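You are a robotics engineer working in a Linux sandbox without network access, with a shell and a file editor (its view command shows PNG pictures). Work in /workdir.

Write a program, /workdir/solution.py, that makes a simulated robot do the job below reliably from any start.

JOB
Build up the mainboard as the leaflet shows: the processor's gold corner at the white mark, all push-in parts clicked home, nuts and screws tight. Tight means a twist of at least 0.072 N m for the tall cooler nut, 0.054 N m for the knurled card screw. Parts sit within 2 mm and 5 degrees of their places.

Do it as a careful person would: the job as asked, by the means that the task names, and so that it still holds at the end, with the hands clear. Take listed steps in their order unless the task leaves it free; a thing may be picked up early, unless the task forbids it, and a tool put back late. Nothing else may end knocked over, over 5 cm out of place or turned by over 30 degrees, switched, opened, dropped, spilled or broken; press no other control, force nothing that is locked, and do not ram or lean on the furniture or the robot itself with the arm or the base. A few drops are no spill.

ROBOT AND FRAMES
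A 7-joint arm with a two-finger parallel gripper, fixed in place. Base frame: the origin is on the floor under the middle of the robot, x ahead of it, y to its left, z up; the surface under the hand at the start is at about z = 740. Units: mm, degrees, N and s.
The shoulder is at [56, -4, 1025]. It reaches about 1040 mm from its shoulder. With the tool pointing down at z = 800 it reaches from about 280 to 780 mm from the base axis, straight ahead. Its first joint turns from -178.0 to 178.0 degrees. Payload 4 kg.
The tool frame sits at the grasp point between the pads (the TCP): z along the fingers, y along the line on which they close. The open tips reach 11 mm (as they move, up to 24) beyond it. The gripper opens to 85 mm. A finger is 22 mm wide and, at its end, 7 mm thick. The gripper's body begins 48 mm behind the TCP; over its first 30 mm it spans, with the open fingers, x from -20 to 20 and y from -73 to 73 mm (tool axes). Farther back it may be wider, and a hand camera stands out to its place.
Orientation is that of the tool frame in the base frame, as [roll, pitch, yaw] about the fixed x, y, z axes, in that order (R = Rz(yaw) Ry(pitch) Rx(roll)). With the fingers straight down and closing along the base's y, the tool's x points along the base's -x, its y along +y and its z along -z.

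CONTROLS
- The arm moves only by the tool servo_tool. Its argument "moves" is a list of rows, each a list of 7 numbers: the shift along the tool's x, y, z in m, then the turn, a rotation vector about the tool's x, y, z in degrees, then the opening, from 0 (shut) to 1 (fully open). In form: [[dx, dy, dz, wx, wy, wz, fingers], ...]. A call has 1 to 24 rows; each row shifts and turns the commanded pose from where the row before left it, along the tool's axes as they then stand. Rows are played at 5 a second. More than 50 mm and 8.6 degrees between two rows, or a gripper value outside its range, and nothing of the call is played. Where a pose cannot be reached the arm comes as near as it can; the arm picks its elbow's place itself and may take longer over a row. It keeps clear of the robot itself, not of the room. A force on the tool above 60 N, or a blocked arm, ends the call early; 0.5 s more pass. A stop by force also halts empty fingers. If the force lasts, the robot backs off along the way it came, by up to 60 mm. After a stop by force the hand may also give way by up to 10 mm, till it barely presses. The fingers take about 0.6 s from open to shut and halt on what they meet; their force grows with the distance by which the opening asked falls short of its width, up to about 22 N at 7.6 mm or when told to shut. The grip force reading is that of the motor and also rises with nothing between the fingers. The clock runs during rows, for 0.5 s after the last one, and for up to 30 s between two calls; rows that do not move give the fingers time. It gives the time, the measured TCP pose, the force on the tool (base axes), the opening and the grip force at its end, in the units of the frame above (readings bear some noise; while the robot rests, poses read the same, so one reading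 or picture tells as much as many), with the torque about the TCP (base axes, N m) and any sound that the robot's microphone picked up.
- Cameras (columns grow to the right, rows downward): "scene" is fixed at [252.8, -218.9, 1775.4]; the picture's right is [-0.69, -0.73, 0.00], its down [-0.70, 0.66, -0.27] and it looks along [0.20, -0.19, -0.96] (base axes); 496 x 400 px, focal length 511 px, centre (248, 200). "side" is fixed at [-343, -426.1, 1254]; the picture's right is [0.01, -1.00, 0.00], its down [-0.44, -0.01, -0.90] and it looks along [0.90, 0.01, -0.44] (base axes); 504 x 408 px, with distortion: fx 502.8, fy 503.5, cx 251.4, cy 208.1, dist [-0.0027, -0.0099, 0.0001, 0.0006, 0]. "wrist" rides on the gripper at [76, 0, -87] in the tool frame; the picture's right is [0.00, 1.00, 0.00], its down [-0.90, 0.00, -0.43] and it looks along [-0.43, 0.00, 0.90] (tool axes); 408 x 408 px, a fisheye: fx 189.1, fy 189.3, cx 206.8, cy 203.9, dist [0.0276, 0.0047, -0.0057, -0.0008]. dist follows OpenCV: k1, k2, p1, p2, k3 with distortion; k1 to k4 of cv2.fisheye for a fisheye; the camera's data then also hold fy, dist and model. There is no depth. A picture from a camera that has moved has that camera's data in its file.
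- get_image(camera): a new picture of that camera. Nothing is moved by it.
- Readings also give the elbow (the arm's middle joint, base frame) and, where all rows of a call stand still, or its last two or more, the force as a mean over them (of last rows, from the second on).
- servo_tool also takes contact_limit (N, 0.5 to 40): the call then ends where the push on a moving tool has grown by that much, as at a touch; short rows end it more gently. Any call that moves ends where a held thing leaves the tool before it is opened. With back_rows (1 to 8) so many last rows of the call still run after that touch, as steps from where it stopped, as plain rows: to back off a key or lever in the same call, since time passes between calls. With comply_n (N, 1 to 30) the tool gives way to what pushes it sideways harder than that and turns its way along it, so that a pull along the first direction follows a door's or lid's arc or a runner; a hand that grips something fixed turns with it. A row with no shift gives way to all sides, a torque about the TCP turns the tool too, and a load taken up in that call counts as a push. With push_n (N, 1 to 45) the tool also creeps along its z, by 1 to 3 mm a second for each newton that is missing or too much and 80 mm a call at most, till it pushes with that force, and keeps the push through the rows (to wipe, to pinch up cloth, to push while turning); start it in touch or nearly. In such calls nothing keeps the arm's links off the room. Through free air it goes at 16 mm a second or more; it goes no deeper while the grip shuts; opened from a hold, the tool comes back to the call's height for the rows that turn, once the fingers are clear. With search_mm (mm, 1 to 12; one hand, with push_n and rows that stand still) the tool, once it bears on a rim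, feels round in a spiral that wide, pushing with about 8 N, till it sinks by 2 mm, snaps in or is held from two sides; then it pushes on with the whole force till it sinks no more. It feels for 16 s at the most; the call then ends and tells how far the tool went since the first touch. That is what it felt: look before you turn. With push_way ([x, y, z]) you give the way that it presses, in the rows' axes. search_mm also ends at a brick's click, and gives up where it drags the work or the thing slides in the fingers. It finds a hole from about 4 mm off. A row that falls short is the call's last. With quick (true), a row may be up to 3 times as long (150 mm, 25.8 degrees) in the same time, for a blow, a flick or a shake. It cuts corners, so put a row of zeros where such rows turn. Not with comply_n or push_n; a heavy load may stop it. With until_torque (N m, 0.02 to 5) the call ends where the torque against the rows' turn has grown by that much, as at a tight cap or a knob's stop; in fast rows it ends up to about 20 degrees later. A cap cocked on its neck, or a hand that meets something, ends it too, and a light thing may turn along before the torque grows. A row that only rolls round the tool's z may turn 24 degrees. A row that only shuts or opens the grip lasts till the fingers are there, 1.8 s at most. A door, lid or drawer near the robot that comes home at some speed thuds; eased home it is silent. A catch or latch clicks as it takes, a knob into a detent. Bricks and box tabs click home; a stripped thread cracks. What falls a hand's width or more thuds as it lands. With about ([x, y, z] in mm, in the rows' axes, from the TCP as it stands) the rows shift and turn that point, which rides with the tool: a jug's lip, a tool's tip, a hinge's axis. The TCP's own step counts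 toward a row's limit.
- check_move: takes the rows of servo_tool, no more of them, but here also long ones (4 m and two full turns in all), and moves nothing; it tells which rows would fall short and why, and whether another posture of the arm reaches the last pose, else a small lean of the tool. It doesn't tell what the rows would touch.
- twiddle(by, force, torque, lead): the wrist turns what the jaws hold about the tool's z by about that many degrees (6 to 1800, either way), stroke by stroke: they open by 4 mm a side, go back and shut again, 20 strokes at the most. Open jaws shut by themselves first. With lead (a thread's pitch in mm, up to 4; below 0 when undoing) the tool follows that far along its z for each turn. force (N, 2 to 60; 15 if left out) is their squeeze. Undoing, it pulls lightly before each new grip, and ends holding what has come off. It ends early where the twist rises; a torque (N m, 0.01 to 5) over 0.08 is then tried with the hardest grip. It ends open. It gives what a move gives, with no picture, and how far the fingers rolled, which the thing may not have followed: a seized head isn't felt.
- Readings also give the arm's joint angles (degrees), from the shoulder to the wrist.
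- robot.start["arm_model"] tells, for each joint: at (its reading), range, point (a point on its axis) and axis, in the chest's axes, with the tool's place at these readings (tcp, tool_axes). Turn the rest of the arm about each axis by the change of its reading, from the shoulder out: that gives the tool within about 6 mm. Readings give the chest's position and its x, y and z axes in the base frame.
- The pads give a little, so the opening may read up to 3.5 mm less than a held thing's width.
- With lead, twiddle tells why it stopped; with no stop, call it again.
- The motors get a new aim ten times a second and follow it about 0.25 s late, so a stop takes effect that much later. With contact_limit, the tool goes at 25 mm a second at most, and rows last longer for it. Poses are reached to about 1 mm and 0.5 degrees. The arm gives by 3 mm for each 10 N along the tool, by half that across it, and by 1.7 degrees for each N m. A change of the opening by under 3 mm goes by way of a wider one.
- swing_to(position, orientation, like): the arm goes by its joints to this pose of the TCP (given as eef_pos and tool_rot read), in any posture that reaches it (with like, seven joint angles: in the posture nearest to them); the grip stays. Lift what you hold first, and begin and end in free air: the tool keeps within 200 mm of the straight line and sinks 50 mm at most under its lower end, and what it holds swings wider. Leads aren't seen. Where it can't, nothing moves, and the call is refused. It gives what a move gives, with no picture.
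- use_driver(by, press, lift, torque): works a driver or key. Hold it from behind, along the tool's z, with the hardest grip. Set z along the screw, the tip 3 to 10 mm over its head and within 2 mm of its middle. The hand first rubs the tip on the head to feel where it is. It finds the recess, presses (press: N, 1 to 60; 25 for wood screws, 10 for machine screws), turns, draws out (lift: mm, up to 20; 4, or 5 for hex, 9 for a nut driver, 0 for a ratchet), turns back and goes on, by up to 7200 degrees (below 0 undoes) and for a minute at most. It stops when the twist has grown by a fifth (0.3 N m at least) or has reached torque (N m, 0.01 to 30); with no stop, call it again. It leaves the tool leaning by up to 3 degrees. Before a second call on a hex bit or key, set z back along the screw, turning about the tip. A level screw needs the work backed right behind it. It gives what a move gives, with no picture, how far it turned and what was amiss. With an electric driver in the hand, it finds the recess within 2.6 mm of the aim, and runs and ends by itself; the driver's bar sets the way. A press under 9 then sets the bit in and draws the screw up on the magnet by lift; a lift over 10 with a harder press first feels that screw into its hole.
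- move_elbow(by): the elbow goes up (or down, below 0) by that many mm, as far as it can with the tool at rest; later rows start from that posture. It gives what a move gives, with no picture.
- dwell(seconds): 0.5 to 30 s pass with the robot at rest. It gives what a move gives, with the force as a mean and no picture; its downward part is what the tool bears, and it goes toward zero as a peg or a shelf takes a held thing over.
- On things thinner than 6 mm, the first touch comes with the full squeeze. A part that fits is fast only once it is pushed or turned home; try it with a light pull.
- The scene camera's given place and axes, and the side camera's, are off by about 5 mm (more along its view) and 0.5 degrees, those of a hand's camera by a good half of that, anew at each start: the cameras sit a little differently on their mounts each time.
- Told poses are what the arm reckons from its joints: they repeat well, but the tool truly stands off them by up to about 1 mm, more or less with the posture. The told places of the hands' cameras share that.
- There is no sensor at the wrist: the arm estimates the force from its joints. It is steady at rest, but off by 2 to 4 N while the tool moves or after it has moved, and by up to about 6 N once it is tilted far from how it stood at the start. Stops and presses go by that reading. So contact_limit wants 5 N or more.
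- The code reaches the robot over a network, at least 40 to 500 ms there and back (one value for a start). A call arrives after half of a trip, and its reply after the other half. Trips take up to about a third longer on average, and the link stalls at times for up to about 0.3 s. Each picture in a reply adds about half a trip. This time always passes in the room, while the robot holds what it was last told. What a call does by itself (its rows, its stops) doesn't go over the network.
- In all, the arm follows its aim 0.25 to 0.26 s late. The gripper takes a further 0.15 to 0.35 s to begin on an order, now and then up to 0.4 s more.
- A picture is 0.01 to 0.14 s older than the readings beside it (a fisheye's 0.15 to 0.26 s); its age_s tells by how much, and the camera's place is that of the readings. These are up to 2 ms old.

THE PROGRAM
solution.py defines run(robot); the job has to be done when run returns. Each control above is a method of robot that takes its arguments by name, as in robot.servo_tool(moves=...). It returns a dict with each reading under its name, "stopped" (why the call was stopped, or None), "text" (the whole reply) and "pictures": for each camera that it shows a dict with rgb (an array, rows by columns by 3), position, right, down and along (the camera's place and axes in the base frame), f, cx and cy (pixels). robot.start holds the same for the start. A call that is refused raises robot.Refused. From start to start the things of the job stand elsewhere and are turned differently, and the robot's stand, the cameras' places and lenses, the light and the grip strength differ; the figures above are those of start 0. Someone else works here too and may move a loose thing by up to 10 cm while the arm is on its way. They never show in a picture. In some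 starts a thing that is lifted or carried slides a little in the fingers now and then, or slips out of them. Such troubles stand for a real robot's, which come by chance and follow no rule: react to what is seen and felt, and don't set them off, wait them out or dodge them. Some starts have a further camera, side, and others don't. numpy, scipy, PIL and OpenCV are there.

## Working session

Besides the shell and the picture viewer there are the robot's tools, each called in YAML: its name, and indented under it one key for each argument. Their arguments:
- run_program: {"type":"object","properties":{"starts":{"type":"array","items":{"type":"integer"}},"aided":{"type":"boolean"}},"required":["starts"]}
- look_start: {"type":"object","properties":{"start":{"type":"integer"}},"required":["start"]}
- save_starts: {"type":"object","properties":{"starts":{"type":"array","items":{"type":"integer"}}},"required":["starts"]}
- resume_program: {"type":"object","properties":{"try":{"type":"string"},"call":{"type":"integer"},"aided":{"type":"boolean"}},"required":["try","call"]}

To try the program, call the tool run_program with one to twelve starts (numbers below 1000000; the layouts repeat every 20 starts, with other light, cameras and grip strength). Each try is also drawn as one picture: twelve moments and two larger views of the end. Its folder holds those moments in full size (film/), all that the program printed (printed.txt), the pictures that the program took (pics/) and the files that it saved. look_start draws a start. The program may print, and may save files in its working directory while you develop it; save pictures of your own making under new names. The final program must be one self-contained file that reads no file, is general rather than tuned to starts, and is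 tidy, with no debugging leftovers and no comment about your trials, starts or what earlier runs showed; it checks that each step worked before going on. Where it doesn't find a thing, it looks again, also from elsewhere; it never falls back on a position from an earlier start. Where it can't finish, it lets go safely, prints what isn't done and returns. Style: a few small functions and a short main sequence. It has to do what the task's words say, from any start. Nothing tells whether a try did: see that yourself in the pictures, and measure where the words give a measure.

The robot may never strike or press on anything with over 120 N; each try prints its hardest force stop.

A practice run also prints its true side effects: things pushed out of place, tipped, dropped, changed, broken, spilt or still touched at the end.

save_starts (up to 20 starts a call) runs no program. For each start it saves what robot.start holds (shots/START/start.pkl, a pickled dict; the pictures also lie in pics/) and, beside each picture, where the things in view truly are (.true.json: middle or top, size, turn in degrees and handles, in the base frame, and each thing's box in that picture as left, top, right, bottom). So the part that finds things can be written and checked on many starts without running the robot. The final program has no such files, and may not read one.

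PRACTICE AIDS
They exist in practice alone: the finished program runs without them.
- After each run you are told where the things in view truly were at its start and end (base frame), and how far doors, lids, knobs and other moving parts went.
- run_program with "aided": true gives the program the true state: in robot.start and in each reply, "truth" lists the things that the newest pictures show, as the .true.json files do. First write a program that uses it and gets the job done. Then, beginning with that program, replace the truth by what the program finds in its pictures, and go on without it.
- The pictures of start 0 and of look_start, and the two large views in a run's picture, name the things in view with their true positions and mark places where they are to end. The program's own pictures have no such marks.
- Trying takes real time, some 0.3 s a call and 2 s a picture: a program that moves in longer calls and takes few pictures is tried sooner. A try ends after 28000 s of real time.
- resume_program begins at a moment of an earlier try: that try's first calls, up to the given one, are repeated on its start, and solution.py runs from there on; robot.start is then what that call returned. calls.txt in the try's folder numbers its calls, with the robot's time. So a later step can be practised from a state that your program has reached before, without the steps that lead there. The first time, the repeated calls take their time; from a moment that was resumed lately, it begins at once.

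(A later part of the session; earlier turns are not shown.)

```bash
cd /workdir; cat src/a_geometry.py src/b_shapes.py src/b_with_kinds.py
```

```text
"""Builds up the mainboard in the leaflet's order.

Every thing is described by a few boxes and rods. These shapes are found in the hand camera's pictures by colour,
fitted to the edges there, and used again to choose grasps that touch nothing else. Lengths are in mm, angles in
degrees, and a pose is a 4 x 4 matrix in the base frame.
"""
import itertools
import re
from dataclasses import dataclass
from functools import cached_property, lru_cache

import cv2
import numpy as np
from scipy.optimize import linear_sum_assignment
from scipy.spatial.transform import Rotation

X, Y, Z = np.eye(3)
inv, norm = np.linalg.inv, np.linalg.norm
rng = np.random.default_rng(1)


class Trouble(Exception):
    """A step did not work out."""


# ---------------------------------------------------------------- geometry

def pose(at=(0, 0, 0), turn=(0, 0, 0)):
    """A pose from a place and a rotation vector."""
    result = np.eye(4)
    result[:3, :3] = cv2.Rodrigues(np.radians(np.asarray(turn, float)))[0]
    result[:3, 3] = at
    return result


def spin(axis, angle):
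    return pose(turn=np.asarray(axis) * angle)


def turn_of(frame):
    return Rotation.from_matrix(frame[:3, :3]).as_rotvec(degrees=True)


def yaw_of(frame):
    return np.degrees(np.arctan2(frame[1, 0], frame[0, 0]))


def carry(frame, points):
    return np.asarray(points) @ frame[:3, :3].T + frame[:3, 3]


def nudged(frame, shift, turn):
    """The pose shifted, and turned about its own origin, in base axes."""
    result = pose(turn=turn) @ frame
    result[:3, 3] = frame[:3, 3] + shift
    return result


def between(start, end, count):
    """Poses along the straight way from one to the other."""
    turn = turn_of(end @ inv(start))
    return [nudged(start, (end - start)[:3, 3] * share, turn * share) for share in np.linspace(0, 1, count)]


def unit(vectors):
    return vectors / (norm(vectors, axis=-1, keepdims=True) + 1e-12)


def box(paint, x0, x1, y0, y1, z0, z1):
    return paint, False, (min(x0, x1), min(y0, y1), z0), (max(x0, x1), max(y0, y1), z1)


def slab(paint, x, y, length, width, z0, z1):
    return box(paint, x - length / 2, x + length / 2, y - width / 2, y + width / 2, z0, z1)


def rod(paint, x, y, diameter, z0, z1):
    return paint, True, *slab(paint, x, y, diameter, diameter, z0, z1)[2:]


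class Shape:
    """Boxes and upright rods, each with its paint."""

    def __init__(self, *solids, step=1.5):
        paints, rods, low, high = zip(*solids)
        self.paint = np.array([list(PAINTS).index(name) for name in paints])
        self.rod, self.low, self.high, self.step = np.array(rods), np.array(low, float), np.array(high, float), step
        self.middle, self.half = (self.low + self.high) / 2, (self.high - self.low) / 2
        self.centre = (self.low.min(0) + self.high.max(0)) / 2
        self.radius = norm(self.high.max(0) - self.centre)
        angles = np.linspace(0, 2 * np.pi, 12, endpoint=False)
        ring = [(np.cos(a), np.sin(a), z) for a in angles for z in (-1, 1)]
        cube = list(itertools.product((-1, 1), repeat=3))
        self.corners = [m + h * (ring if r else cube) for m, h, r in zip(self.middle, self.half, self.rod)]
        self.hull = np.vstack(self.corners)
        self.marks = self.centre + self.radius / 2 * np.vstack([Z, -Z] if self.rod.all() else [X, Y, Z, -Z])

    def depth(self, points):
        """How deep each point lies in each solid; below zero it is outside."""
        offset = points[:, None] - self.middle
        gap = self.half - abs(offset)
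        radial = self.half[:, 0] - np.hypot(offset[..., 0], offset[..., 1])
        return np.minimum(gap[..., 2], np.where(self.rod, radial, gap[..., :2].min(-1)))

    def cast(self, eye, rays):
        """For each ray from the eye, the distance to the first solid and that solid's number."""
        rays = np.where(abs(rays) < 1e-7, 1e-7, rays).astype(np.float32)
        near, far = [], []
        for k in range(3):
            a, b = (np.outer(1 / rays[:, k], (side[:, k] - eye[k]).astype(np.float32)) for side in (self.low, self.high))
            near.append(np.minimum(a, b))
            far.append(np.maximum(a, b))
        enter, leave = np.maximum(near[0], near[1]), np.minimum(far[0], far[1])
        if self.rod.any():
            offset, flat = self.middle[self.rod, :2] - eye[:2], (rays[:, :2] ** 2).sum(1)[:, None]
            along = rays[:, :2] @ offset.T / flat
            chord = along ** 2 - ((offset ** 2).sum(1) - self.half[self.rod, 0] ** 2) / flat
            chord = np.sign(chord) * np.sqrt(abs(chord))
            enter[:, self.rod], leave[:, self.rod] = along - chord, along + chord
        enter, leave = np.maximum(enter, near[2]), np.minimum(leave, far[2])
        enter[(enter > leave) | (enter < 0)] = np.inf
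        return enter.min(1), enter.argmin(1)

    def spaced(self, half):
        count = max(1, round(2 * half / self.step))
        return ((np.arange(count) + 0.5) / count * 2 - 1) * half

    @lru_cache
    def rims(self):
        """Rows of point, tangent and solid's number along all edges that are not buried."""
        rows = []
        for n, (middle, half) in enumerate(zip(self.middle, self.half)):
            if self.rod[n]:
                for a, z in itertools.product(self.spaced(np.pi * half[0]) / half[0], (-1, 1)):
                    rows.append([*(middle + half * (np.cos(a), np.sin(a), z)), -np.sin(a), np.cos(a), 0, n])
                continue
            for k, a, b in itertools.product(range(3), (-1, 1), (-1, 1)):
                corner, tangent = middle + half * np.roll((0, a, b), k), np.eye(3)[k]
                rows += [[*(corner + s * tangent), *tangent, n] for s in self.spaced(half[k]) if half[k] > 0.7]
        rows = np.array(rows)
        return rows[self.depth(rows[:, :3]).max(1) < 0.01]

    def edges(self, eye):
        """The rims, and the rods' outlines as seen from the eye."""
        rows = [self.rims()]
        for n in np.flatnonzero(self.rod & (self.half[:, 2] > 0.7)):
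            offset, radius = eye - self.middle[n], self.half[n, 0]
            opening = np.arccos(min(1, radius / (norm(offset[:2]) + 1e-9)))
            for a in np.arctan2(offset[1], offset[0]) + np.array([-opening, opening]):
                rows.append([[*(self.middle[n] + (radius * np.cos(a), radius * np.sin(a), z)), *Z, n]
                             for z in self.spaced(self.half[n, 2])])
        return np.vstack(rows)

    @lru_cache
    def skin(self):
        """Points spread evenly over the open surface, their normals, their paints and the surface's area."""
        faces = self.half.prod(1, keepdims=True) / self.half * 8
        face = rng.choice(faces.size, 3000, p=faces.ravel() / faces.sum())
        solid, axis = face // 3, np.eye(3)[face % 3]
        normal = axis * rng.choice((-1, 1), (len(face), 1))
        spot = rng.uniform(-1, 1, normal.shape) * (1 - axis) + normal
        mantle = self.rod[solid] & (axis[:, 2] == 0)
        spot[mantle, :2] = normal[mantle, :2] = unit(spot[mantle, :2])
        points = self.middle[solid] + spot * self.half[solid]
        bare = self.depth(points + 0.02 * normal).max(1) < 0
        bare &= ~self.rod[solid] | (norm(spot[:, :2], axis=1) < 1.001)
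        return points[bare], normal[bare], self.paint[solid][bare], faces.sum() * bare.mean()

    @cached_property
    def cloud(self):
        return np.vstack([self.skin()[0][:1200], self.rims()[:, :3]])


@dataclass(eq=False)
class Thing:
    """A shape somewhere; its pose is None while its place is not known.

    The state of a part is 'home' (untouched on the tray or rack), 'loose', 'lost' (it may have fallen) or 'seated'.
    `views` are the pictures that its pose was taken from, and `mark` tells how well it suits them. Since it was last
    lifted, the grasps in `missed` have failed, and it was thought to be at the places in `sought`."""
    name: str
    shape: Shape
    pose: np.ndarray = None
    kind: object = None
    state: str = ''
    views: list = ()
    mark: float = 0
    missed: tuple = ()
    sought: tuple = ()

    def centre(self):
        return carry(self.pose, self.shape.centre)

    def tries(self, point):
        return sum(norm(place - point) < 15 for place in self.sought)

    def at(self, frame):
        return Thing(self.name, self.shape, frame, self.kind)


class Obstacles:
    """The solids of some things, rods taken for boxes."""

    def __init__(self, things):
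        self.middle = np.vstack([carry(thing.pose, thing.shape.middle) for thing in things])
        self.half = np.vstack([thing.shape.half for thing in things])
        self.owner = np.repeat(things, [len(thing.shape.half) for thing in things])
        self.axes = np.vstack([np.tile(thing.pose[:3, :3].T, (len(thing.shape.half), 1, 1)) for thing in things])

    def gaps(self, thing, way=np.zeros(3), enough=25.0):
        """How far a thing stays from each solid while it moves along `way`; below zero they overlap."""
        turn, sweep, half = self.axes @ thing.pose[:3, :3], self.axes @ way / 2, thing.shape.half
        offset = self.axes @ (carry(thing.pose, thing.shape.middle) + way / 2 - self.middle[:, None]).transpose(0, 2, 1)
        apart = (abs(offset) - (self.half + abs(sweep))[..., None] - abs(turn) @ half.T).max(1)
        n, m = np.nonzero(apart < enough)
        sides = np.concatenate([turn.transpose(0, 2, 1), sweep[:, None]], 1)[n]
        crossed = [np.cross(sides, axis) for axis in np.eye(3)] + [np.cross(sides[:, :3], sides[:, 3:])]
        axes = unit(np.concatenate([sides, *crossed], 1))
        spans = abs(axes) @ self.half[n, :, None] + abs(axes @ turn[n]) @ half[m, :, None] + abs(axes @ sweep[n, :, None])
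        beyond = np.where(norm(axes, axis=2) > 0.99, (abs(axes @ offset[n, :, m, None]) - spans)[..., 0], -np.inf)
        apart[n, m] = np.maximum(apart[n, m], beyond.max(1))
        return np.minimum(apart.min(1), enough)

    def room(self, thing, way=np.zeros(3), enough=25.0):
        return self.gaps(thing, way, enough).min()


def gap_between(shape, first, second):
    return norm(carry(first, shape.marks) - carry(second, shape.marks), axis=1).max()


def unrolled(shape, frame):
    """The pose, with the x axis of a lying rod turned level."""
    lying = shape.rod.all() and abs(frame[2, 2]) < 0.97
    return frame @ spin(Z, np.degrees(np.arctan2(-frame[2, 0], frame[2, 1])) * lying)


def cast(things, eye, rays):
    """For each ray the distance to what it meets first, and that solid's paint (-1 for nothing)."""
    distance, paint = np.full(len(rays), np.inf), np.full(len(rays), -1)
    for thing in things:
        offset = thing.centre() - eye
        aimed = np.flatnonzero(offset @ offset - np.maximum(rays @ offset, 0) ** 2 < thing.shape.radius ** 2)
        for near in np.array_split(aimed, len(aimed) * len(thing.shape.rod) // 100000 + 1) if len(aimed) else ():
            reach, solid = thing.shape.cast(carry(inv(thing.pose), eye), rays[near] @ thing.pose[:3, :3])
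            first = reach < distance[near]
            distance[near[first]], paint[near[first]] = reach[first], thing.shape.paint[solid[first]]
    return distance, paint


# ---------------------------------------------------------------- what the things look like

# Each paint under white light: in shadow, as it mostly looks, at its brightest, and its scatter.
PAINTS = {
    'any': ((0, 0, 0), (110, 105, 95), (330, 330, 330), 30),
    'print': ((0, 0, 0), (110, 108, 108), (300, 300, 300), 6),
    'wood': ((70, 55, 39), (140, 113, 81), (190, 156, 114), 4),
    'white': ((60, 58, 52), (180, 180, 177), (270, 270, 270), 4),
    'metal': ((55, 55, 53), (170, 172, 178), (290, 290, 295), 5),
    'chrome': ((25, 28, 22), (85, 72, 55), (170, 170, 175), 11),
    'fins': ((35, 28, 22), (96, 95, 95), (200, 208, 220), 5),
    'black': ((0, 0, 0), (37, 36, 36), (85, 85, 88), 4),
    'gloss': ((8, 5, 2), (48, 42, 37), (100, 97, 95), 6),
    'board': ((8, 16, 11), (53, 80, 63), (85, 120, 97), 4),
    'green': ((18, 40, 24), (49, 98, 66), (82, 140, 102), 5),
    'blue': ((4, 12, 35), (42, 62, 112), (95, 125, 195), 7),
    'red': ((60, 10, 8), (140, 51, 50), (190, 90, 88), 6),
    'gold': ((80, 60, 15), (172, 137, 55), (245, 250, 185), 11),
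    'brass': ((45, 22, 0), (98, 71, 24), (200, 168, 95), 7),
    'cream': ((45, 43, 32), (118, 114, 96), (195, 195, 180), 6),
}
PCB = 10.6
SOCKET, STUDS, SCREW_HOLES = (52, 28), ((-4, 28), (108, 28)), ((-115.5, 138), (-54.7, 138))


def corners(paint, x, y, length, width, arms, wall, z0, z1):
    """Four angle pieces round a seat."""
    solids = []
    for a, b in itertools.product((-1, 1), repeat=2):
        u, v = x + a * length / 2, y + b * width / 2
        solids += [box(paint, u, u + a * wall, v + b * wall, v - b * arms[1], z0, z1),
                   box(paint, u, u - a * arms[0], v, v + b * wall, z0, z1)]
    return solids


def slot(paint, x, y, length, width, gap, z0, z1):
    """Two walls with a gap that runs along the longer side."""
    if length > width:
        return [box(paint, x - length / 2, x + length / 2, y + s * gap / 2, y + s * width / 2, z0, z1) for s in (-1, 1)]
    return [box(paint, x + s * gap / 2, x + s * length / 2, y - width / 2, y + width / 2, z0, z1) for s in (-1, 1)]


FLOOR = Shape(slab('print', 0, 0, 6000, 6000, -10, 0), step=1000)
LEAFLET = Shape(box('print', -210, 210, 0, 2, 0, 300), box('print', -214, 214, 2, 130, -4, 300), step=6)
BOARD = Shape(
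    slab('board', 0, 0, 244, 244, 9, PCB), slab('print', 0, 0, 234, 234, 3, 9),
    box('metal', -137.2, 137.2, -133.5, 149.2, 0, 3),
    box('print', -133, -126, 131, 145, 3, 77), box('print', -41, -34, 131, 145, 3, 77),
    box('metal', -133, -34, 129.5, 147, 77, 83.5), *[rod('black', x, y, 4, 83.5, 83.6) for x, y in SCREW_HOLES],
    box('print', -5.5, 8, 104, 123.5, PCB, 37), box('blue', 14.5, 44, 104, 123.5, PCB, 22.5),
    box('print', 51, 65, 104, 123.5, PCB, 24.5), box('print', 70.5, 92.5, 104, 123.5, PCB, 38.5),
    box('print', 100, 114, 104, 123.5, PCB, 44),
    slab('black', -108.6, 67.5, 7.5, 26, PCB, 21.6), slab('black', -47.8, 37.5, 7.5, 90, PCB, 21.6),
    slab('white', -88.4, 37.4, 8.5, 85, PCB, 21.6), slab('white', -68.1, 37.4, 8.5, 85, PCB, 21.6),
    slab('black', -92, -21, 16, 14, PCB, 12), slab('black', -76, -62, 26.5, 26.5, PCB, 12.6),
    *corners('white', -76, -62, 35.6, 35.6, (7, 7), 2.6, PCB, 17),
    slab('black', *SOCKET, 38, 38, PCB, 15), slab('gold', *SOCKET, 32.5, 32.5, 15, 15.2),
    *corners('black', *SOCKET, 38.2, 38.2, (8, 8), 3, PCB, 18),
    box('print', 19.5, 36, -5, 11.5, PCB, PCB + 0.05),
    slab('black', 52, 80, 68, 12, PCB, 12.6), *corners('white', 52, 80, 70.6, 14.6, (11, 7.3), 2.6, PCB, 16),
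    *[rod('gold', x, y, 9.4, PCB, 22) for x, y in STUDS], *[rod('metal', x, y, 4, 22, 34) for x, y in STUDS],
    *[slab('black', 45, y, 140, 7.4, PCB, 17) for y in (-32, -52, -72)],
    *[slab('blue', 45, y, 128, 7.4, PCB, 18.5) for y in (-42, -62, -82)],
    *[slab('white', x, y, 6, 7.4, PCB, 25) for y in (-42, -62, -82) for x in (-22, 112)],
< truncated lines 315-329 >
...30, 59.7), (30, -73))
STAND = Shape(slab('white', 0, 0, 104, 184, 0, 8), *[slab('white', x, y, 12.2, 8, 8, 20) for x, y in POSTS],
              *[slab('white', x + s * 3.6, y, 5, 8, 20, 31.5) for x, y in POSTS for s in (-1, 1)], step=2)

PROCESSOR = Shape(slab('green', 0, 0, 37.5, 37.5, 0, 1.6), slab('metal', 0, 0, 30, 30, 1.6, 4.8),
                  slab('gold', -12, -12, 6, 6, 4.8, 4.9))
CELL = Shape(rod('metal', 0, 0, 20, 0, 3.2), step=1)
BEEPER = Shape(rod('gloss', 0, 0, 12, 0, 14.4), rod('black', 0, 0, 12, 14.4, 14.5), rod('metal', 0, 0, 2.5, 14.5, 14.7), step=1)
REGULATOR_SINK = Shape(slab('blue', 0, 0, 70, 14, 0, 22))
CHIPSET_SINK = Shape(slab('brass', 0, 0, 35, 35, 0, 16.5))
MEMORY = Shape(slab('green', 0, 0, 133, 1.4, 3, 30), slab('gold', 0, 0, 133, 1.4, 0, 3),
               *[slab('black', x, 0, 11, 3.6, 11, 24) for x in np.linspace(-54.6, 54.6, 8)],
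               box('white', 22, 58, -2, -1.8, 13, 23))
PROCESSOR_SINK = Shape(slab('fins', 0, 0, 76, 52, 0, 30), slab('metal', 0, 0, 132, 15.4, 3, 4.8),
                       *[rod('black', x, 0, 5, 4.8, 4.9) for x in (-56, 56)],
                       *corners('black', 0, 0, 50.8, 50.8, (9, 9), 2.1, 30, 34))
NUT = Shape(rod('metal', 0, 0, 15.7, 37.8, 37.9), rod('chrome', 0, 0, 15.7, 26, 37.8), rod('chrome', 0, 0, 10, 0, 26), step=1)
FAN = Shape(slab('black', 0, 0, 49.4, 49.4, 0, 14), rod('white', 0, 0, 15.2, 14, 14.1),
            *[rod('metal', x, y, 6, 14, 15) for x in (-20, 20) for y in (-20, 20)])
SCREW = Shape(rod('gloss', 0, 0, 12.8, 10, 22), rod('gloss', 0, 0, 8.3, 7, 10), rod('gloss', 0, 0, 3.3, 0, 7), step=1)
BRACKET = (box('chrome', 0, 1, -3, 15, 9.5, 73.5), box('metal', 1, 19.3, -3, 15, 72.5, 73.5),
           rod('wood', 11, 6, 5.8, 73.5, 73.55))
NETWORK_CARD = Shape(box('green', -87.5, 0, -0.8, 0.8, 10, 64.5), box('gold', -69, -49, -0.8, 0.8, 0, 5.2),
                     box('green', -69, -49, -0.8, 0.8, 5.2, 10), *BRACKET, box('metal', -20, 0, 0.8, 13, 29.3, 45.4),
                     box('black', -44, -34, 0.8, 6.5, 28, 47.5), box('black', -66, -50, 0.8, 2, 28, 44.7), step=2)
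GRAPHICS_CARD = Shape(box('red', -147.5, 0, -0.8, 0.8, 10, 64.5), box('gold', -131.5, -46.5, -0.8, 0.8, 0, 5.2),
                      box('red', -131.5, -46.5, -0.8, 0.8, 5.2, 10), *BRACKET,
                      box('black', -147.5, -82, 0.8, 12, 23, 61), box('blue', -14, 0, 0.8, 11.5, 24.7, 54), step=2)

CAMERA, OPEN = np.array([76, 0, -87]), 85
PADS = Shape(*[box('black', -10.8, 10.8, s * 42.6, s * 49.7, -26.4, 10.8) for s in (-1, 1)], step=1)


def tip(width):
    """How far the finger tips reach beyond the TCP at an opening."""
    return np.sqrt(57.5 ** 2 - (width / 2 - 5.7) ** 2) - 33


@lru_cache
def hand(width):
    """The gripper at an opening, with its camera and the wrist."""
    end, half = tip(width), width / 2
    solids = [box('black', -38, 38, -42, 42, -138, -78), box('black', -20, 20, -42, 42, -78, -64),
              box('black', 55, 100, -22, 22, -135, -88),
              box('white', -48, 100, -48, 48, -185, -135), box('white', -52, 52, -52, 52, -350, -185)]
    for s in (-1, 1):
        solids += [box('black', -11, 11, s * half, s * (half + 7.5), end - 37.5, end),
                   box('black', -8, 8, s * (half + 7.5), s * (half + 14), end - 38, end - 9),
                   box('black', -14, 14, s * (half + 1), s * (half + 32), end - 58, end - 38),
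                   box('black', -20, 20, s * (half / 2 + 2), s * (half + 14), -64, end - 52),
                   box('black', -14, 14, s * half, s * (63 + half / 4), -96, end - 58)]
    return Shape(*solids)


# ---------------------------------------------------------------- how the things are held, and where they go

@dataclass(eq=False)
class Grasp:
    """The tool's pose in the part's frame, the width between the pads, and how much less it is liked than the best."""
    tool: np.ndarray
    width: float
    cost: float

    def like(self, other):
        return norm((self.tool - other.tool)[:3, 3]) < 12 and abs(self.tool[:3, 1] @ other.tool[:3, 1]) > 0.9


def pinches(top, width, bites, yaws=(0,), tilts=(0, 12, 24, 36, 48), side=(0, 0, 0), cost=0, shifts=(0,), centring=1):
    """Grasps whose pads reach `bites` deep past the point `top` or beside it, from above or from a side."""
    grasps = []
    for yaw, tilt, camera, bite, shift in itertools.product(yaws, {*tilts, *np.negative(tilts)}, (0, 180), bites, shifts):
        angle = np.radians(tilt)
        tips = pose((centring * 11 * np.cos(angle) * np.clip(tilt / 45, -1, 1), 0, bite - 11 * abs(np.sin(angle))), tilt * Y)
        tool = pose(top, side) @ spin(Z, yaw) @ pose(shift * X, 180 * Y) @ tips @ pose(-tip(width) * Z, camera * Z)
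        grasps.append(Grasp(tool, width, cost + abs(tilt) / 20 + bites.index(bite) * 0.7 + abs(shift) / 12))
    return grasps


def across(x, y0, y1, z0, z1, bites, cost=0, shifts=(0,), rolls=(0,)):
    """Grasps of a lying card by two edges or by something on it, from either face and also aslant."""
    grasps = []
    for (y, side), roll in itertools.product(((y1, -90), (y0, 90)), {*rolls, *np.negative(rolls)}):
        span, rise = (z1 - z0) * np.cos(np.radians(roll)), (z1 - z0) * abs(np.sin(np.radians(roll)))
        top = carry(pose((x, y, (z0 + z1) / 2), (side + roll) * X), -rise / 2 * Z)
        grasps += pinches(top, span, bites, (0,), (0, 20, 40, 60), (side + roll) * X, cost + abs(roll) / 3, shifts)
    return grasps


def lying(z, width, length):
    """Grasps of a lying rod that move it as it lies: across its thickest part, at `z`, or by its two ends."""
    bites, tilts = (width - 1.5, width - 3.5, width / 2 + 1.5), (0, 15, 30)
    grasps = (pinches((0, width / 2, z), width, bites, (90,), tilts, ON_FACE, 1, (0, -7, 7))
              + pinches((0, width / 2, length / 2), length, bites[1:], (0,), tilts, ON_FACE, 4, (0, -6, 6)))
    return [Grasp(spin(Z, roll) @ grasp.tool, grasp.width, grasp.cost + abs(roll) / 10) for roll in (0, -22.5, 22.5) for grasp in grasps]


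def edgewise(reach, thickness, bites):
    """Grasps of a flat part by its two faces, from any of four sides."""
    return [Grasp(spin(Z, yaw) @ grasp.tool, thickness, grasp.cost) for yaw in range(0, 360, 90)
            for grasp in pinches((reach, 0, thickness / 2), thickness, bites, (90,), (0, 25), (0, 90, 0), 2)]


def any_side(shape):
    """Grasps of a block whichever side is up; those over an edge serve to tip it onto the next side."""
    grasps = []
    for turn in CUBE_TURNS:
        frame, (length, width, height) = pose(shape.middle[0]) @ turn, abs(turn[:3, :3].T @ shape.half[0]) * 2
        bite = min(min(length, height) * 1.41 - 12.5, 14)
        if width < 78 and bite > 0:
            grasps.append(Grasp(frame @ pose((length / 2, 0, height / 2), 225 * Y) @ pose((bite - tip(width)) * Z), width, 4))
        if width < 78 and turn[2, 2] < 0.5:
            grasps += [Grasp(frame @ grasp.tool, width, grasp.cost + 3)
                       for grasp in pinches((0, 0, height / 2), width, (np.clip(height - 4, 3, 12),), tilts=(0, 20))]
    return grasps


def contact(shape, tips):
    """How pads whose ends are at this pose meet a shape: the width, its middle, the lesser overlap, and the contacts' offset."""
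    points = carry(inv(tips), shape.cloud)
    points = points[(abs(points[:, 0]) < 11) & (points[:, 2] < 0) & (points[:, 2] > -37)]
    if len(points) < 2:
        return 0, 0, 0, 0
    low, high = points[:, 1].min(), points[:, 1].max()
    sides = points[points[:, 1] < low + 0.4], points[points[:, 1] > high - 0.4]
    overlap = min(np.minimum(-side[:, 2], 12 - abs(side[:, 0])).max() for side in sides)
    offset = np.maximum(sides[0].min(0) - sides[1].max(0), sides[1].min(0) - sides[0].max(0)).clip(0)
    return high - low, (low + high) / 2, overlap, norm(offset[::2])


def improvised(shape, down, count):
    """Random grasps between two opposite sides of a shape, from about the direction `down`."""
    for solid in rng.choice(len(shape.rod), count, p=unit(np.sqrt(shape.half.prod(1))) ** 2):
        axis = np.eye(3)[rng.integers(3)]
        spot = rng.uniform(-1.5, 1.5, 3).clip(-1, 1) * (1 - axis)
        if shape.rod[solid] and not axis[2]:
            axis, spot = carry(spin(Z, rng.uniform(0, 360)), X), spot * Z
        askew, tilt = rng.normal(0, 8, 3) * rng.integers(2), rng.normal(0, 25) * rng.integers(2)
        axis, tips = carry(pose(turn=askew), axis * rng.choice((-1, 1))), pose(shape.middle[solid] + spot * shape.half[solid])
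        if abs(axis @ down) > 0.85:
            continue
        side = unit(np.cross(axis, down))
        tips[:3, :3] = np.c_[side, axis, np.cross(side, axis)]
        tips = tips @ spin(Y, tilt) @ pose((rng.uniform(-9, 9), 0, rng.exponential(4)))
        width, middle, overlap, offset = contact(shape, tips)
        if overlap > 2.2 and offset < 0.3 * width and width < OPEN - 6:
            lever = norm(np.cross(shape.centre - tips[:3, 3], down))
            cost = 20 / overlap + 15 * offset / width + lever / 12 + abs(tilt) / 25 + norm(askew) / 8
            yield Grasp(tips @ pose((0, middle, -tip(width))), width, cost)


@dataclass
class Kind:
    """What is known about one kind of thing.

    seats: its places on the board, as x, y, z, yaw. repeat: the turn after which it looks the same. depths: the heights
    over its seat at which it is still clear of it, and at which it has surely entered. stances: how it may lie, the usual
    way first; a thin part is never put down in the last of them. homes: its places on the tray or rack. click: the push that latches it. middle: the x at which a finger
    presses on it. twist: the torque that makes it tight."""
    name: str
    shape: Shape
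    grasps: list = ()
    seats: list = ()
    repeat: float = 360
    depths: tuple = (0, 0)
    stances: tuple = ((0, 0, 0),)
    homes: tuple = ('', ())
    click: float = 0
    middle: float = 0
    twist: float = 0

    def __post_init__(self):
        """Grasps that put the part right in front of the camera are liked less."""
        self.thin = 0.5 < self.shape.half[0].min() < 2
        crowding = [max(self.shape.depth(carry(grasp.tool, [CAMERA])).max() + 45, 0) for grasp in self.grasps]
        self.grasps = [Grasp(grasp.tool, grasp.width, grasp.cost + close / 6) for grasp, close in zip(self.grasps, crowding)]


CUBE_TURNS = [pose(turn=turn) for turn in sorted(Rotation.create_group('O').as_rotvec(degrees=True), key=norm)]
ROUND, QUARTERS = tuple(np.arange(0, 180, 22.5)), (0, 90)
SIDES = (0, 0, 0), (90, 0, 0), (-90, 0, 0), (180, 0, 0), (0, -90, 0), (0, 90, 0)
UPRIGHT, ON_BACK, ON_FACE, ON_HEAD, ON_END = SIDES[:5]
SLANTS, STEEP = (0, 12, 24), (0, 15, 30, 45, 60)
BRACKET_GRASPS = across(6, -3, 15, 9.5, 73.5, (14, 8), 4) + pinches((10, 6, 73.5), 18, (6,), cost=8)
FURNITURE = [Kind('tray', TRAY), Kind('rack', FULL_RACK, repeat=180), Kind('stand', STAND)]
PARTS = [
    Kind('processor', PROCESSOR,
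         pinches((0, 0, 4.8), 30.5, (2.6,), QUARTERS, (0,)) + pinches((0, 0, 1.6), 37.5, (4,), QUARTERS, (0,), cost=3)
         + pinches((0, 0, 0), 37.5, (4.4, 3), QUARTERS, (0,), ON_HEAD) + edgewise(18.75, 4.8, (10,)),
         [(*SOCKET, 16.2, 0)], 360, (2, 1.2), (UPRIGHT, ON_HEAD, ON_BACK), ('tray', [(45, 37.5, 21)])),
    Kind('beeper', BEEPER,
         pinches((0, 0, 14.5), 12, (7, 5), ROUND) + pinches((0, 0, 14.5), 12, (14,), ROUND, (45,), centring=-0.28) + lying(7, 12, 14.5)
         + pinches((0, 0, 0), 12, (14,), ROUND, (45,), ON_HEAD, centring=-0.28) + pinches((0, 0, 0), 12, (7,), ROUND, (0,), ON_HEAD),
         [(-48, -104, 12.6, 0)], 22.5, (5, 3), (UPRIGHT, ON_BACK, ON_HEAD), click=10),
    Kind('coin cell', CELL,
         pinches((0, 0, 3.2), 20, (3.8, 2.9), ROUND, (0,)) + pinches((0, 0, 0), 20, (3.8, 2.9), ROUND, (0,), ON_HEAD) + edgewise(10, 3.2, (5,)),
         [(-98, -104, 15.2, 0)], 22.5, (3, 1.5), (UPRIGHT, ON_HEAD, ON_BACK), ('tray', [(-35, 45, 21)]), click=10),
    Kind('regulator sink', REGULATOR_SINK, pinches((0, 0, 22), 14, (13, 9), shifts=(0, -18, 18)) + any_side(REGULATOR_SINK),
         [(52, 80, 12.8, 0)], 180, (3.5, 2), SIDES[:4], click=12),
    Kind('chipset sink', CHIPSET_SINK,
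         pinches((0, 0, 16.5), 35, (11, 7), QUARTERS, (0, 12, 24, 36, 48, 60), shifts=(0, -12, 12)) + any_side(CHIPSET_SINK),
         [(-76, -62, 13.2, 0)], 180, (4, 2.2), SIDES, click=12),
    Kind('memory card', MEMORY, pinches((0, 0, 30), 3.6, (14, 11, 8), shifts=(0, -31, 31)) + across(0, -0.7, 0.7, 0, 30, (2.2,), 3),
         [(45, y, 12, 0) for y in (-42, -62, -82)], 360, (13, 5.3), (ON_BACK, ON_FACE, UPRIGHT),
         ('rack', [(0, y, 8) for y in (-32, 0, 32)]), click=24),
    Kind('processor sink', PROCESSOR_SINK, pinches((0, 0, 30), 52, (18, 12)) + any_side(PROCESSOR_SINK),
         [(*SOCKET, 21.2, 0)], 180, (10, 4), SIDES[:4]),
    Kind('nut', NUT,
         pinches((0, 0, 37.9), 15.7, (8.5, 6), ROUND) + pinches((0, 0, 37.9), 15.7, (18,), ROUND, (45,), centring=-0.1) + lying(31, 15.7, 37.9)
         + pinches((0, 0, 0), 10, (10,), ROUND, (0, 45), ON_HEAD, 1),
         [(x, y, 26, 0) for x, y in STUDS], 22.5, (8, 6.5), (UPRIGHT, ON_BACK, ON_HEAD),
         ('tray', [(x, -40.5, 4) for x in (-55, -10)]), twist=0.072),
    Kind('fan', FAN, pinches((0, 0, 14), 50, (9, 6), QUARTERS) + any_side(FAN),
         [(*SOCKET, 51.2, 0)], 90, (4, 2), SIDES, click=12),
    Kind('network card', NETWORK_CARD,
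         pinches((-55, 0, 64.5), 1.6, (12, 8), tilts=STEEP, shifts=(0, -20, 15, 30)) + BRACKET_GRASPS
         + pinches((-87.5, 0, 45), 1.6, (12,), side=ON_END, cost=4) + across(-34, -0.8, 0.8, 10, 64.5, (6, 2.8), 0, (0, 20, -48), SLANTS)
         + across(-59, -0.8, 0.8, 0, 64.5, (6, 3), 1, rolls=SLANTS) + across(-13, 0.8, 13, 29.3, 45.4, (10,), 1),
         [(-108.6, 126.5, 11.5, 90)], 360, (10, 6), ((90, -2.3, 0), (-88.6, -16, 0), UPRIGHT), click=24, middle=-59),
    Kind('graphics card', GRAPHICS_CARD,
         pinches((-68, 0, 64.5), 1.6, (12, 8), tilts=STEEP, shifts=(0, 23, 43)) + BRACKET_GRASPS
         + pinches((-95, 5.6, 64.5), 12.8, (16, 10), tilts=STEEP, cost=0.5, shifts=(0, -20, -40))
         + across(-75, -0.8, 0.8, 0, 64.5, (6, 3), 0, (0, 18, -22, -45), SLANTS)
         + across(-33, -0.8, 0.8, 10, 64.5, (6, 3), 3, (0, 18, -110), SLANTS) + across(-95, 0.8, 12, 23, 61, (9,), 0, (0, -20, -40)),
         [(-47.8, 126.5, 11.5, 90)], 360, (10, 6), ((90, -1.3, 0), (-90, -1.8, 0), UPRIGHT), click=24, middle=-89),
    Kind('screw', SCREW,
         pinches((0, 0, 22), 12.8, (10, 7), ROUND) + pinches((0, 0, 22), 12.8, (17.5,), ROUND, (45,), centring=-0.24) + lying(16, 12.8, 22)
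         + pinches((0, 0, 22), 12.8, (10,), ROUND, (3,), cost=2)
         + pinches((0, 0, 10), 12.8, (11,), ROUND, (45,), ON_HEAD, centring=0.3) + pinches((0, 0, 10), 12.8, (9,), ROUND, (0,), ON_HEAD),
         [(x, y, 78, 0) for x, y in SCREW_HOLES], 22.5, (7, 6), (UPRIGHT, ON_BACK, ON_HEAD),
         ('tray', [(x, 3.5, 6.5) for x in (-55, -10)]), twist=0.054)]
PART = {kind.name: kind for kind in PARTS}
```

```bash
cd /workdir; cat src/d_arm.py src/e_world.py
```

```text
# ---------------------------------------------------------------- the arm

UPPER_ARM, FOREARM, WRIST = 420.8, 314.3, 309.5


def pointing_down(yaw):
    """The tool straight down, with the camera on the side that `yaw` points to."""
    return spin(Z, yaw + 180) @ spin(Y, 180)


class Arm:
    """Keeps the pose that the arm was last told, what it last read, and the held part with its pose in the hand."""

    def __init__(self, robot):
        self.robot, self.opening, self.latched, self.held = robot, OPEN, False, None
        self.shoulder = np.add(robot.start['chest position'], robot.start['arm_model']['point'][0] * (X + Y))
        self.read(robot.start)
        self.aim = self.tcp

    def read(self, reply):
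        self.reply, self.width, self.force = reply, reply['grip_width'], np.array(reply['ft_force'])
        self.tcp = pose(reply['eef_pos'])
        self.tcp[:3, :3] = Rotation.from_euler('xyz', reply['tool_rot'], degrees=True).as_matrix()
        for sound in re.findall('snap|pop', ' '.join(re.findall('heard:.*', reply['text']))):
            self.latched = sound == 'snap'
        self.emptied = 'left the tool' in str(reply.get('stopped'))
        if self.emptied and self.held:
            raise Trouble(f'the {self.held[0].name} slipped out of the hand')

    def posture(self, tool):
        """The joint angles for a tool pose with the elbow up, and how awkward they are: infinite out of reach."""
        wrist = tool[:3, 3] - WRIST * tool[:3, 2] - self.shoulder
        reach = norm(wrist)
        if not 290 < reach < UPPER_ARM + FOREARM - 4 or wrist[2] < 0 and norm(wrist[:2]) < 300:
            return None, np.inf
        elbow = np.arccos((reach ** 2 - UPPER_ARM ** 2 - FOREARM ** 2) / (2 * UPPER_ARM * FOREARM))
        lean = np.arccos(wrist[2] / reach) - np.arcsin(FOREARM * np.sin(elbow) / reach)
        swing, lean, elbow = np.degrees([np.arctan2(wrist[1], wrist[0]), lean, elbow])
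        rest = (spin(Z, swing) @ spin(Y, lean + elbow))[:3, :3].T @ tool[:3, :3] * (-1, -1, 1)
        roll, bend, twist = np.degrees([np.arctan2(rest[1, 2], rest[0, 2]), np.arccos(rest[2, 2].clip(-1, 1)),
                                        np.arctan2(rest[2, 1], -rest[2, 0])])
        if abs(roll) > 125:
            roll, bend, twist = roll - 180 * np.sign(roll), -bend, twist - 180 * np.sign(twist)
        if abs(bend) > 110 or abs(twist) > 160:
            return None, np.inf
        strain = max(abs(twist) - 100, 0) / 30 + max(25 - abs(bend), 0) / 10 + max(abs(bend) - 95, 0) / 10 + max(reach - 715, 0) / 14
        return np.array([swing, lean, 0, elbow, -roll, bend, -twist]), strain

    def eased(self, tool, limit):
        """The pose, leant outward by up to `limit` degrees where the arm is at full stretch, and how awkward it is."""
        if norm(tool[:3, 3] - WRIST * tool[:3, 2] - self.shoulder) < 718:
            return tool, self.posture(tool)[1]
        axis = unit(np.cross(tool[:3, 3] - self.shoulder, Z))
        leant = [nudged(tool, 0, axis * angle) for angle in range(limit + 1)]
        costs = [self.posture(option)[1] + angle for angle, option in enumerate(leant)]
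        return leant[np.argmin(costs)], min(costs)

    def tool_at(self, angles):
        tool = pose(self.shoulder)
        for roll, bend, length in zip(angles[0:6:2] * (1, -1, -1), angles[1:6:2], (UPPER_ARM, FOREARM, WRIST)):
            tool = tool @ spin(Z, roll) @ spin(Y, bend) @ pose(length * Z)
        return tool @ spin(Z, 180 - angles[6])

    def play(self, rows, **options):
        for first in range(0, len(rows), 24):
            self.read(self.robot.servo_tool(moves=rows[first:first + 24], **options))
            if self.reply['stopped']:
                break

    def glide(self, *targets, step=45, **options):
        """Straight moves through the targets; tells whether the last was reached."""
        rows = []
        for target in targets:
            shift, turn = target[:3, 3] - self.aim[:3, 3], turn_of(inv(self.aim) @ target)
            count = int(max(norm(shift) / step, norm(turn) / 8)) + 1
            for n in range(count):
                axes = (self.aim @ pose(turn=turn * n / count))[:3, :3]
                rows.append([*map(float, shift @ axes / count / 1000), *map(float, turn / count), float(self.opening / OPEN)])
            self.aim = target
        self.play(rows, **options)
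        arrived = not self.reply['stopped'] and norm((self.tcp - self.aim)[:3, 3]) < 6
        if not arrived:
            self.aim = self.tcp
        return self.glide(*targets, step=step, **options) if self.emptied else arrived

    def swing(self, target):
        """A move by the joints, in short stages, which also sets the elbow up again; tells whether it went through."""
        now, goal = self.reply['joint angles'], self.posture(target)[0]
        stages = np.linspace(now, goal, int(abs(goal - now)[:6].max() / 45) + 2)[1:]
        for angles, tool in zip(stages, [*map(self.tool_at, stages[:-1]), target]):
            turn = Rotation.from_matrix(tool[:3, :3]).as_euler('xyz', degrees=True)
            try:
                self.read(self.robot.swing_to(position=tool[:3, 3].tolist(), orientation=turn.tolist(), like=angles.tolist()))
                self.aim = tool
            except self.robot.Refused:
                self.glide(tool)
            if self.reply['stopped']:
                return False
        return True

    def grip(self, opening):
        self.opening = min(max(opening, 0), OPEN)
        self.play([[0, 0, 0, 0, 0, 0, float(self.opening / OPEN)]] * 3)

    def empty(self):
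        return self.width < self.opening + 0.7

    def settle(self):
        self.read(self.robot.dwell(seconds=0.5))
        self.aim = self.tcp

    def correct(self):
        """Takes out what the arm still lacks of its aim."""
        target = self.aim
        self.settle()
        if norm((self.tcp - target)[:3, 3]) > 0.5:
            self.glide(target)

    def push(self, force, **options):
        down = (-Z @ self.tcp[:3, :3]).tolist()
        self.play([[0, 0, 0, 0, 0, 0, float(self.opening / OPEN)]] * 6, push_n=force, push_way=down, **options)
        self.aim = self.tcp

    def ease(self, idle):
        """Gives way till the force is back at what it read in free air."""
        self.settle()
        axes = self.tcp[:3, :3]
        if norm(self.force - idle) > 3:
            self.glide(pose(axes @ ((self.force - idle) @ axes * (0.15, 0.15, 0.3))) @ self.aim)

    def hand(self):
        return Thing('hand', hand(round(self.width)), self.tcp)

    def within_reach(self, tool):
        """The pose itself, or else one leant outward or shifted toward or away from the robot that the arm reaches with ease."""
        outward = unit((tool[:3, 3] - WRIST * tool[:3, 2] - self.shoulder) * (X + Y))
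        best, least = tool, 60 * self.posture(tool)[1]
        for shift, lean in itertools.product(sorted(range(-400, 200, 10), key=abs), (0, 2, 4, 7)):
            if abs(shift) + lean < least:
                option = nudged(tool, outward * shift, np.cross(outward, Z) * lean)
                cost = 60 * self.posture(option)[1] + abs(shift) + lean
                if cost < least:
                    best, least = option, cost
        return best


# ---------------------------------------------------------------- the work place

class World:
    """The arm, and what is known about the things round it."""

    def __init__(self, robot):
        self.arm, self.lens = Arm(robot), Lens(robot.start['pictures']['wrist'])
        self.mount, self.gain, self.level = np.eye(4), np.ones(3), 740
        self.board, self.table, self.leaflet = Thing('board', BOARD), Thing('table', None), Thing('leaflet', LEAFLET)
        self.furniture = {kind.name: Thing(kind.name, kind.shape, None, kind) for kind in FURNITURE}
        self.parts = [Thing(kind.name, kind.shape, None, kind, 'home' if kind.homes[0] and not kind.twist else 'loose')
                      for kind in PARTS for _ in kind.seats]
        self.first_views, self.first_places = [], []
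        self.things = [self.board, self.table, self.leaflet, Thing('floor', FLOOR, np.eye(4)), *self.furniture.values(), *self.parts]

    def others(self, *apart):
        return [thing for thing in self.things if thing.pose is not None and thing not in apart]

    def carried(self, tool):
        """The hand at a tool pose, and what it holds."""
        held = self.arm.held
        return [self.arm.hand().at(tool)] + ([held[0].at(tool @ held[1])] if held else [])

    def room(self, tools):
        """How far the hand and what it holds stay from everything else at these tool poses."""
        obstacles = Obstacles(self.others(self.arm.held and self.arm.held[0]))
        return min(obstacles.room(thing) for tool in tools for thing in self.carried(tool))

    def raised(self, tool, height):
        """The pose lifted till all that the arm carries is that high above the table."""
        lowest = min(carry(thing.pose, thing.shape.hull)[:, 2].min() for thing in self.carried(tool))
        return self.arm.within_reach(pose(max(self.level + height - lowest, 0) * Z) @ tool)

    def route(self, target):
        """Poses over the hand and over the target, no higher than it takes, and whether a straight move may join them."""
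        arm, routes = self.arm, []
        now, usual = np.array(arm.reply['joint angles']), arm.posture(arm.aim)[0]
        for height in range(50, 300, 15):
            start, end = self.raised(arm.aim, height), self.raised(target, height)
            path = between(start, end, 16)
            postures = [arm.posture(tool)[0] for tool in path]
            straight = (all(angles is not None for angles in postures) and abs(np.diff(postures, axis=0)).max() < 20
                        and abs(postures[0] - now).max() < 25)
            if not straight:
                first = now if postures[0] is None or usual is None else now + postures[0] - usual
                path = [arm.tool_at(angles) for angles in np.linspace(first, postures[-1], 16)]
            routes.append((self.room(path), start, end, straight))
            if routes[-1][0] > 15:
                break
        return max(routes, key=lambda route: route[0])[1:]

    def travel(self, target):
        """Up, across and down to the target."""
        arm = self.arm
        for attempt in range(3):
            start, end, straight = self.route(target)
            if straight and not attempt:
                arrived = arm.glide(start, end, target, step=25 if arm.held else 45)
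            else:
                arm.glide(start)
                arrived = not arm.reply['stopped'] and arm.swing(end) and arm.glide(target)
            if arrived:
                return
            if arm.reply['stopped']:
                break
            arm.settle()
        raise Trouble('the arm did not get where it was sent')

    def snap(self):
        self.arm.settle()
        picture = self.arm.robot.get_image(camera='wrist')['pictures']['wrist']
        return View(picture, self.arm.hand(), self.lens, self.mount, self.gain)

    def look(self, point, yaw, distance, tilt=0):
        """A picture of a point from that far above it, the camera facing `yaw` from the fingers."""
        tool = pointing_down(yaw) @ spin(Y, tilt)
        tool[:3, 3] = point - tool[:3, :3] @ (CAMERA + distance * Z)
        while self.room([self.arm.within_reach(tool)]) < 20:
            tool[2, 3] += 15
        self.travel(self.arm.within_reach(tool))
        return self.snap()

    def bearing(self, point):
        return np.degrees(np.arctan2(*(point - self.arm.shoulder)[1::-1]))

    def look_closely(self, thing):
        point = thing.centre()
        return [self.look(point, self.bearing(point) + turn, 135 + thing.shape.radius / 2, -32) for turn in (-75, 75)]

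    def spots(self, middle, radius, count=30000):
        """Random spots just above the table, round a point."""
        spots = np.c_[rng.uniform(-radius, radius, (count, 2)) + middle[:2], self.level + rng.uniform(5, 35, count)]
        return spots[norm(spots[:, :2] - middle[:2], axis=1) < radius]


def guess_gain(rgb):
    """A first white balance, from all that has the hue of the table."""
    rgb = rgb.reshape(-1, 3).astype(float)
    wood = (rgb[:, 0] > 100) & (rgb[:, 0] > 1.1 * rgb[:, 1]) & (rgb[:, 0] > 1.45 * rgb[:, 2])
    return PAINTS['wood'][1] / np.median(rgb[wood], axis=0) * 1.1 if wood.sum() > 500 else np.ones(3)


def find_board(world):
    """Looks for the board where the first picture suggests it, and then all round the robot."""
    arm, board = world.arm, world.board
    picture = arm.reply['pictures']['wrist']
    world.gain = guess_gain(picture['rgb'])
    view = View(picture, arm.hand(), world.lens, world.mount, world.gain)
    spots = world.spots(arm.shoulder, 900)
    hint = np.median(Finder(BOARD, [view], []).guesses(spots, [np.eye(4)])[:, :3, 3], axis=0)
    for yaw in world.bearing(hint) + np.array([0, -45, 45, -90, 90]):
        view = world.look(carry(spin(Z, yaw), (540, 0, world.level)) + arm.shoulder * (X + Y), yaw, 420)
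        world.gain = guess_gain(view.rgb)
        view.correct(world.mount, world.gain)
        finder = Finder(BOARD, [view], [])
        board.pose = finder.climb(finder.guesses(spots, [pose(world.level * Z)]), (30, 30, 0, 0, 0, 15))[0]
        if fit(board, [view], [], (10, 10, 5, 0.5, 0.5, 3)) > 0.22 and finder.rate(board.pose[None])[1][0] > 5000:
            return view
    raise Trouble('the board was not found')


def survey(world):
    """Pictures of the whole work place, and of the board from all sides."""
    def look(x, y, turn, distance, tilt=0):
        return world.look(carry(world.board.pose, (x, y, 0)), yaw_of(world.board.pose) + 90 + turn, distance, tilt)
    views = [look(0, -10, -90, 230, -20), look(0, -10, 90, 230, -20)]
    views += [look(x, -130, 0, 280) for x in (310, 110, -110, -310)]
    views += [look(x, 120, 0, 280, 10) for x in (-310, -110, 110, 310)]
    return views + [look(x, y, turn, 160, -20) for x, y, turn in ((60, 50, -90), (-60, 50, -90), (-60, -50, 90), (60, -50, 90))]


def adjust(world, views):
    """Moves the camera on the hand, and the board, till the board's edges and the finger pads fit in all the views."""
    board, drift = world.board, np.zeros(12)
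    stiffness = np.diag(1 / np.square([4, 4, 4, 0.5, 0.5, 0.5, 10, 10, 1, 0.01, 0.01, 3]))
    for reach in (14, 8, 5, 2.5, 1.5, 1.5):
        edges, slopes, centre = [], [], board.centre()
        for view in views[:4 if reach > 3 else None]:
            found = [find_edges(view, board, [], reach), find_edges(view, Thing('pads', PADS, view.hand.pose), [], reach)]
            for seen, on_board in zip(found[:1 + (reach < 2)], (1, 0)):
                edges.append(seen)
                slopes.append(np.c_[-seen.slopes(view.eye) @ np.kron(np.eye(2), view.pose[:3, :3]), on_board * seen.slopes(centre)])
        change = solve(edges, slopes, stiffness, drift, reach)[0]
        drift += change
        world.mount = world.mount @ pose(change[:3], change[3:6])
        board.pose = pose(centre + change[6:9], change[9:]) @ pose(-centre) @ board.pose
        for view in views:
            view.correct(world.mount, world.gain)


def calibrate(world, views):
    """Finds the camera's true place and the board's pose; only then do the first two views, from the sides, agree with the rest."""
    first = pose((*world.board.pose[:2, 3], world.level), Z * yaw_of(world.board.pose))
    for scatter in (0, *[3] * 11):
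        world.mount, world.board.pose = pose(rng.normal(0, scatter, 3)), first
        for view in views:
            view.correct(world.mount, world.gain)
        adjust(world, views)
        agreements = [agreement(world.board, [view], []) for view in views]
        if min(agreements[:2]) > 0.75 * np.median(agreements[2:]):
            world.level = world.board.pose[2, 3]
            return
    raise Trouble('the pictures of the board do not agree with each other')


def measure_table(world, views):
    """The table reaches as far as wood is seen; the leaflet stands where the wood ends behind the board."""
    steps = np.arange(-600, 600, 4)
    grid = np.dstack([*np.meshgrid(steps, steps), np.zeros((len(steps),) * 2)])
    votes = []
    for view in views:
        where = view.index(carry(world.board.pose, grid))
        shown = view.render([world.board])[0][where] > 5000
        votes.append(shown * np.sign(paint_odds()[colour_code(view.image).ravel()[where], list(PAINTS).index('wood')] - 1))
    wood = np.sign(np.sum(votes, axis=0))
    left, front = (steps[np.cumsum(near.clip(-0.2, 1).sum(0)).argmin() + 1] for near in (wood[100:190], wood[:150, 60:240].T))
    world.table.shape, world.table.pose = Shape(box('wood', left, 600, front, 600, -25, 0), step=20), world.board.pose
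    fit(world.table, views, world.others(world.table), (10, 10, 0.1, 0.01, 0.01, 0.3), (8, 4, 2))
    lines = []
    for yaw in np.arange(-40, 41, 1.5):
        along, behind = np.moveaxis(carry(spin(Z, -yaw), grid[90:211, 90:211])[..., :2], 2, 0)
        stencil = (abs(along) < 210) * (abs(behind) < 25) * -np.sign(behind)
        match = cv2.filter2D(wood, -1, stencil) * (grid[..., 1] > 160)
        lines.append((match.max(), yaw, match.argmax()))
    _, yaw, place = max(lines)
    world.leaflet.pose = world.board.pose @ pose(grid.reshape(-1, 3)[place], yaw * Z) @ spin(X, -28.4)
    fit(world.leaflet, views, world.others(world.leaflet), (20, 10, 0.1, 0.05, 0.05, 3), (12, 6, 3))
```

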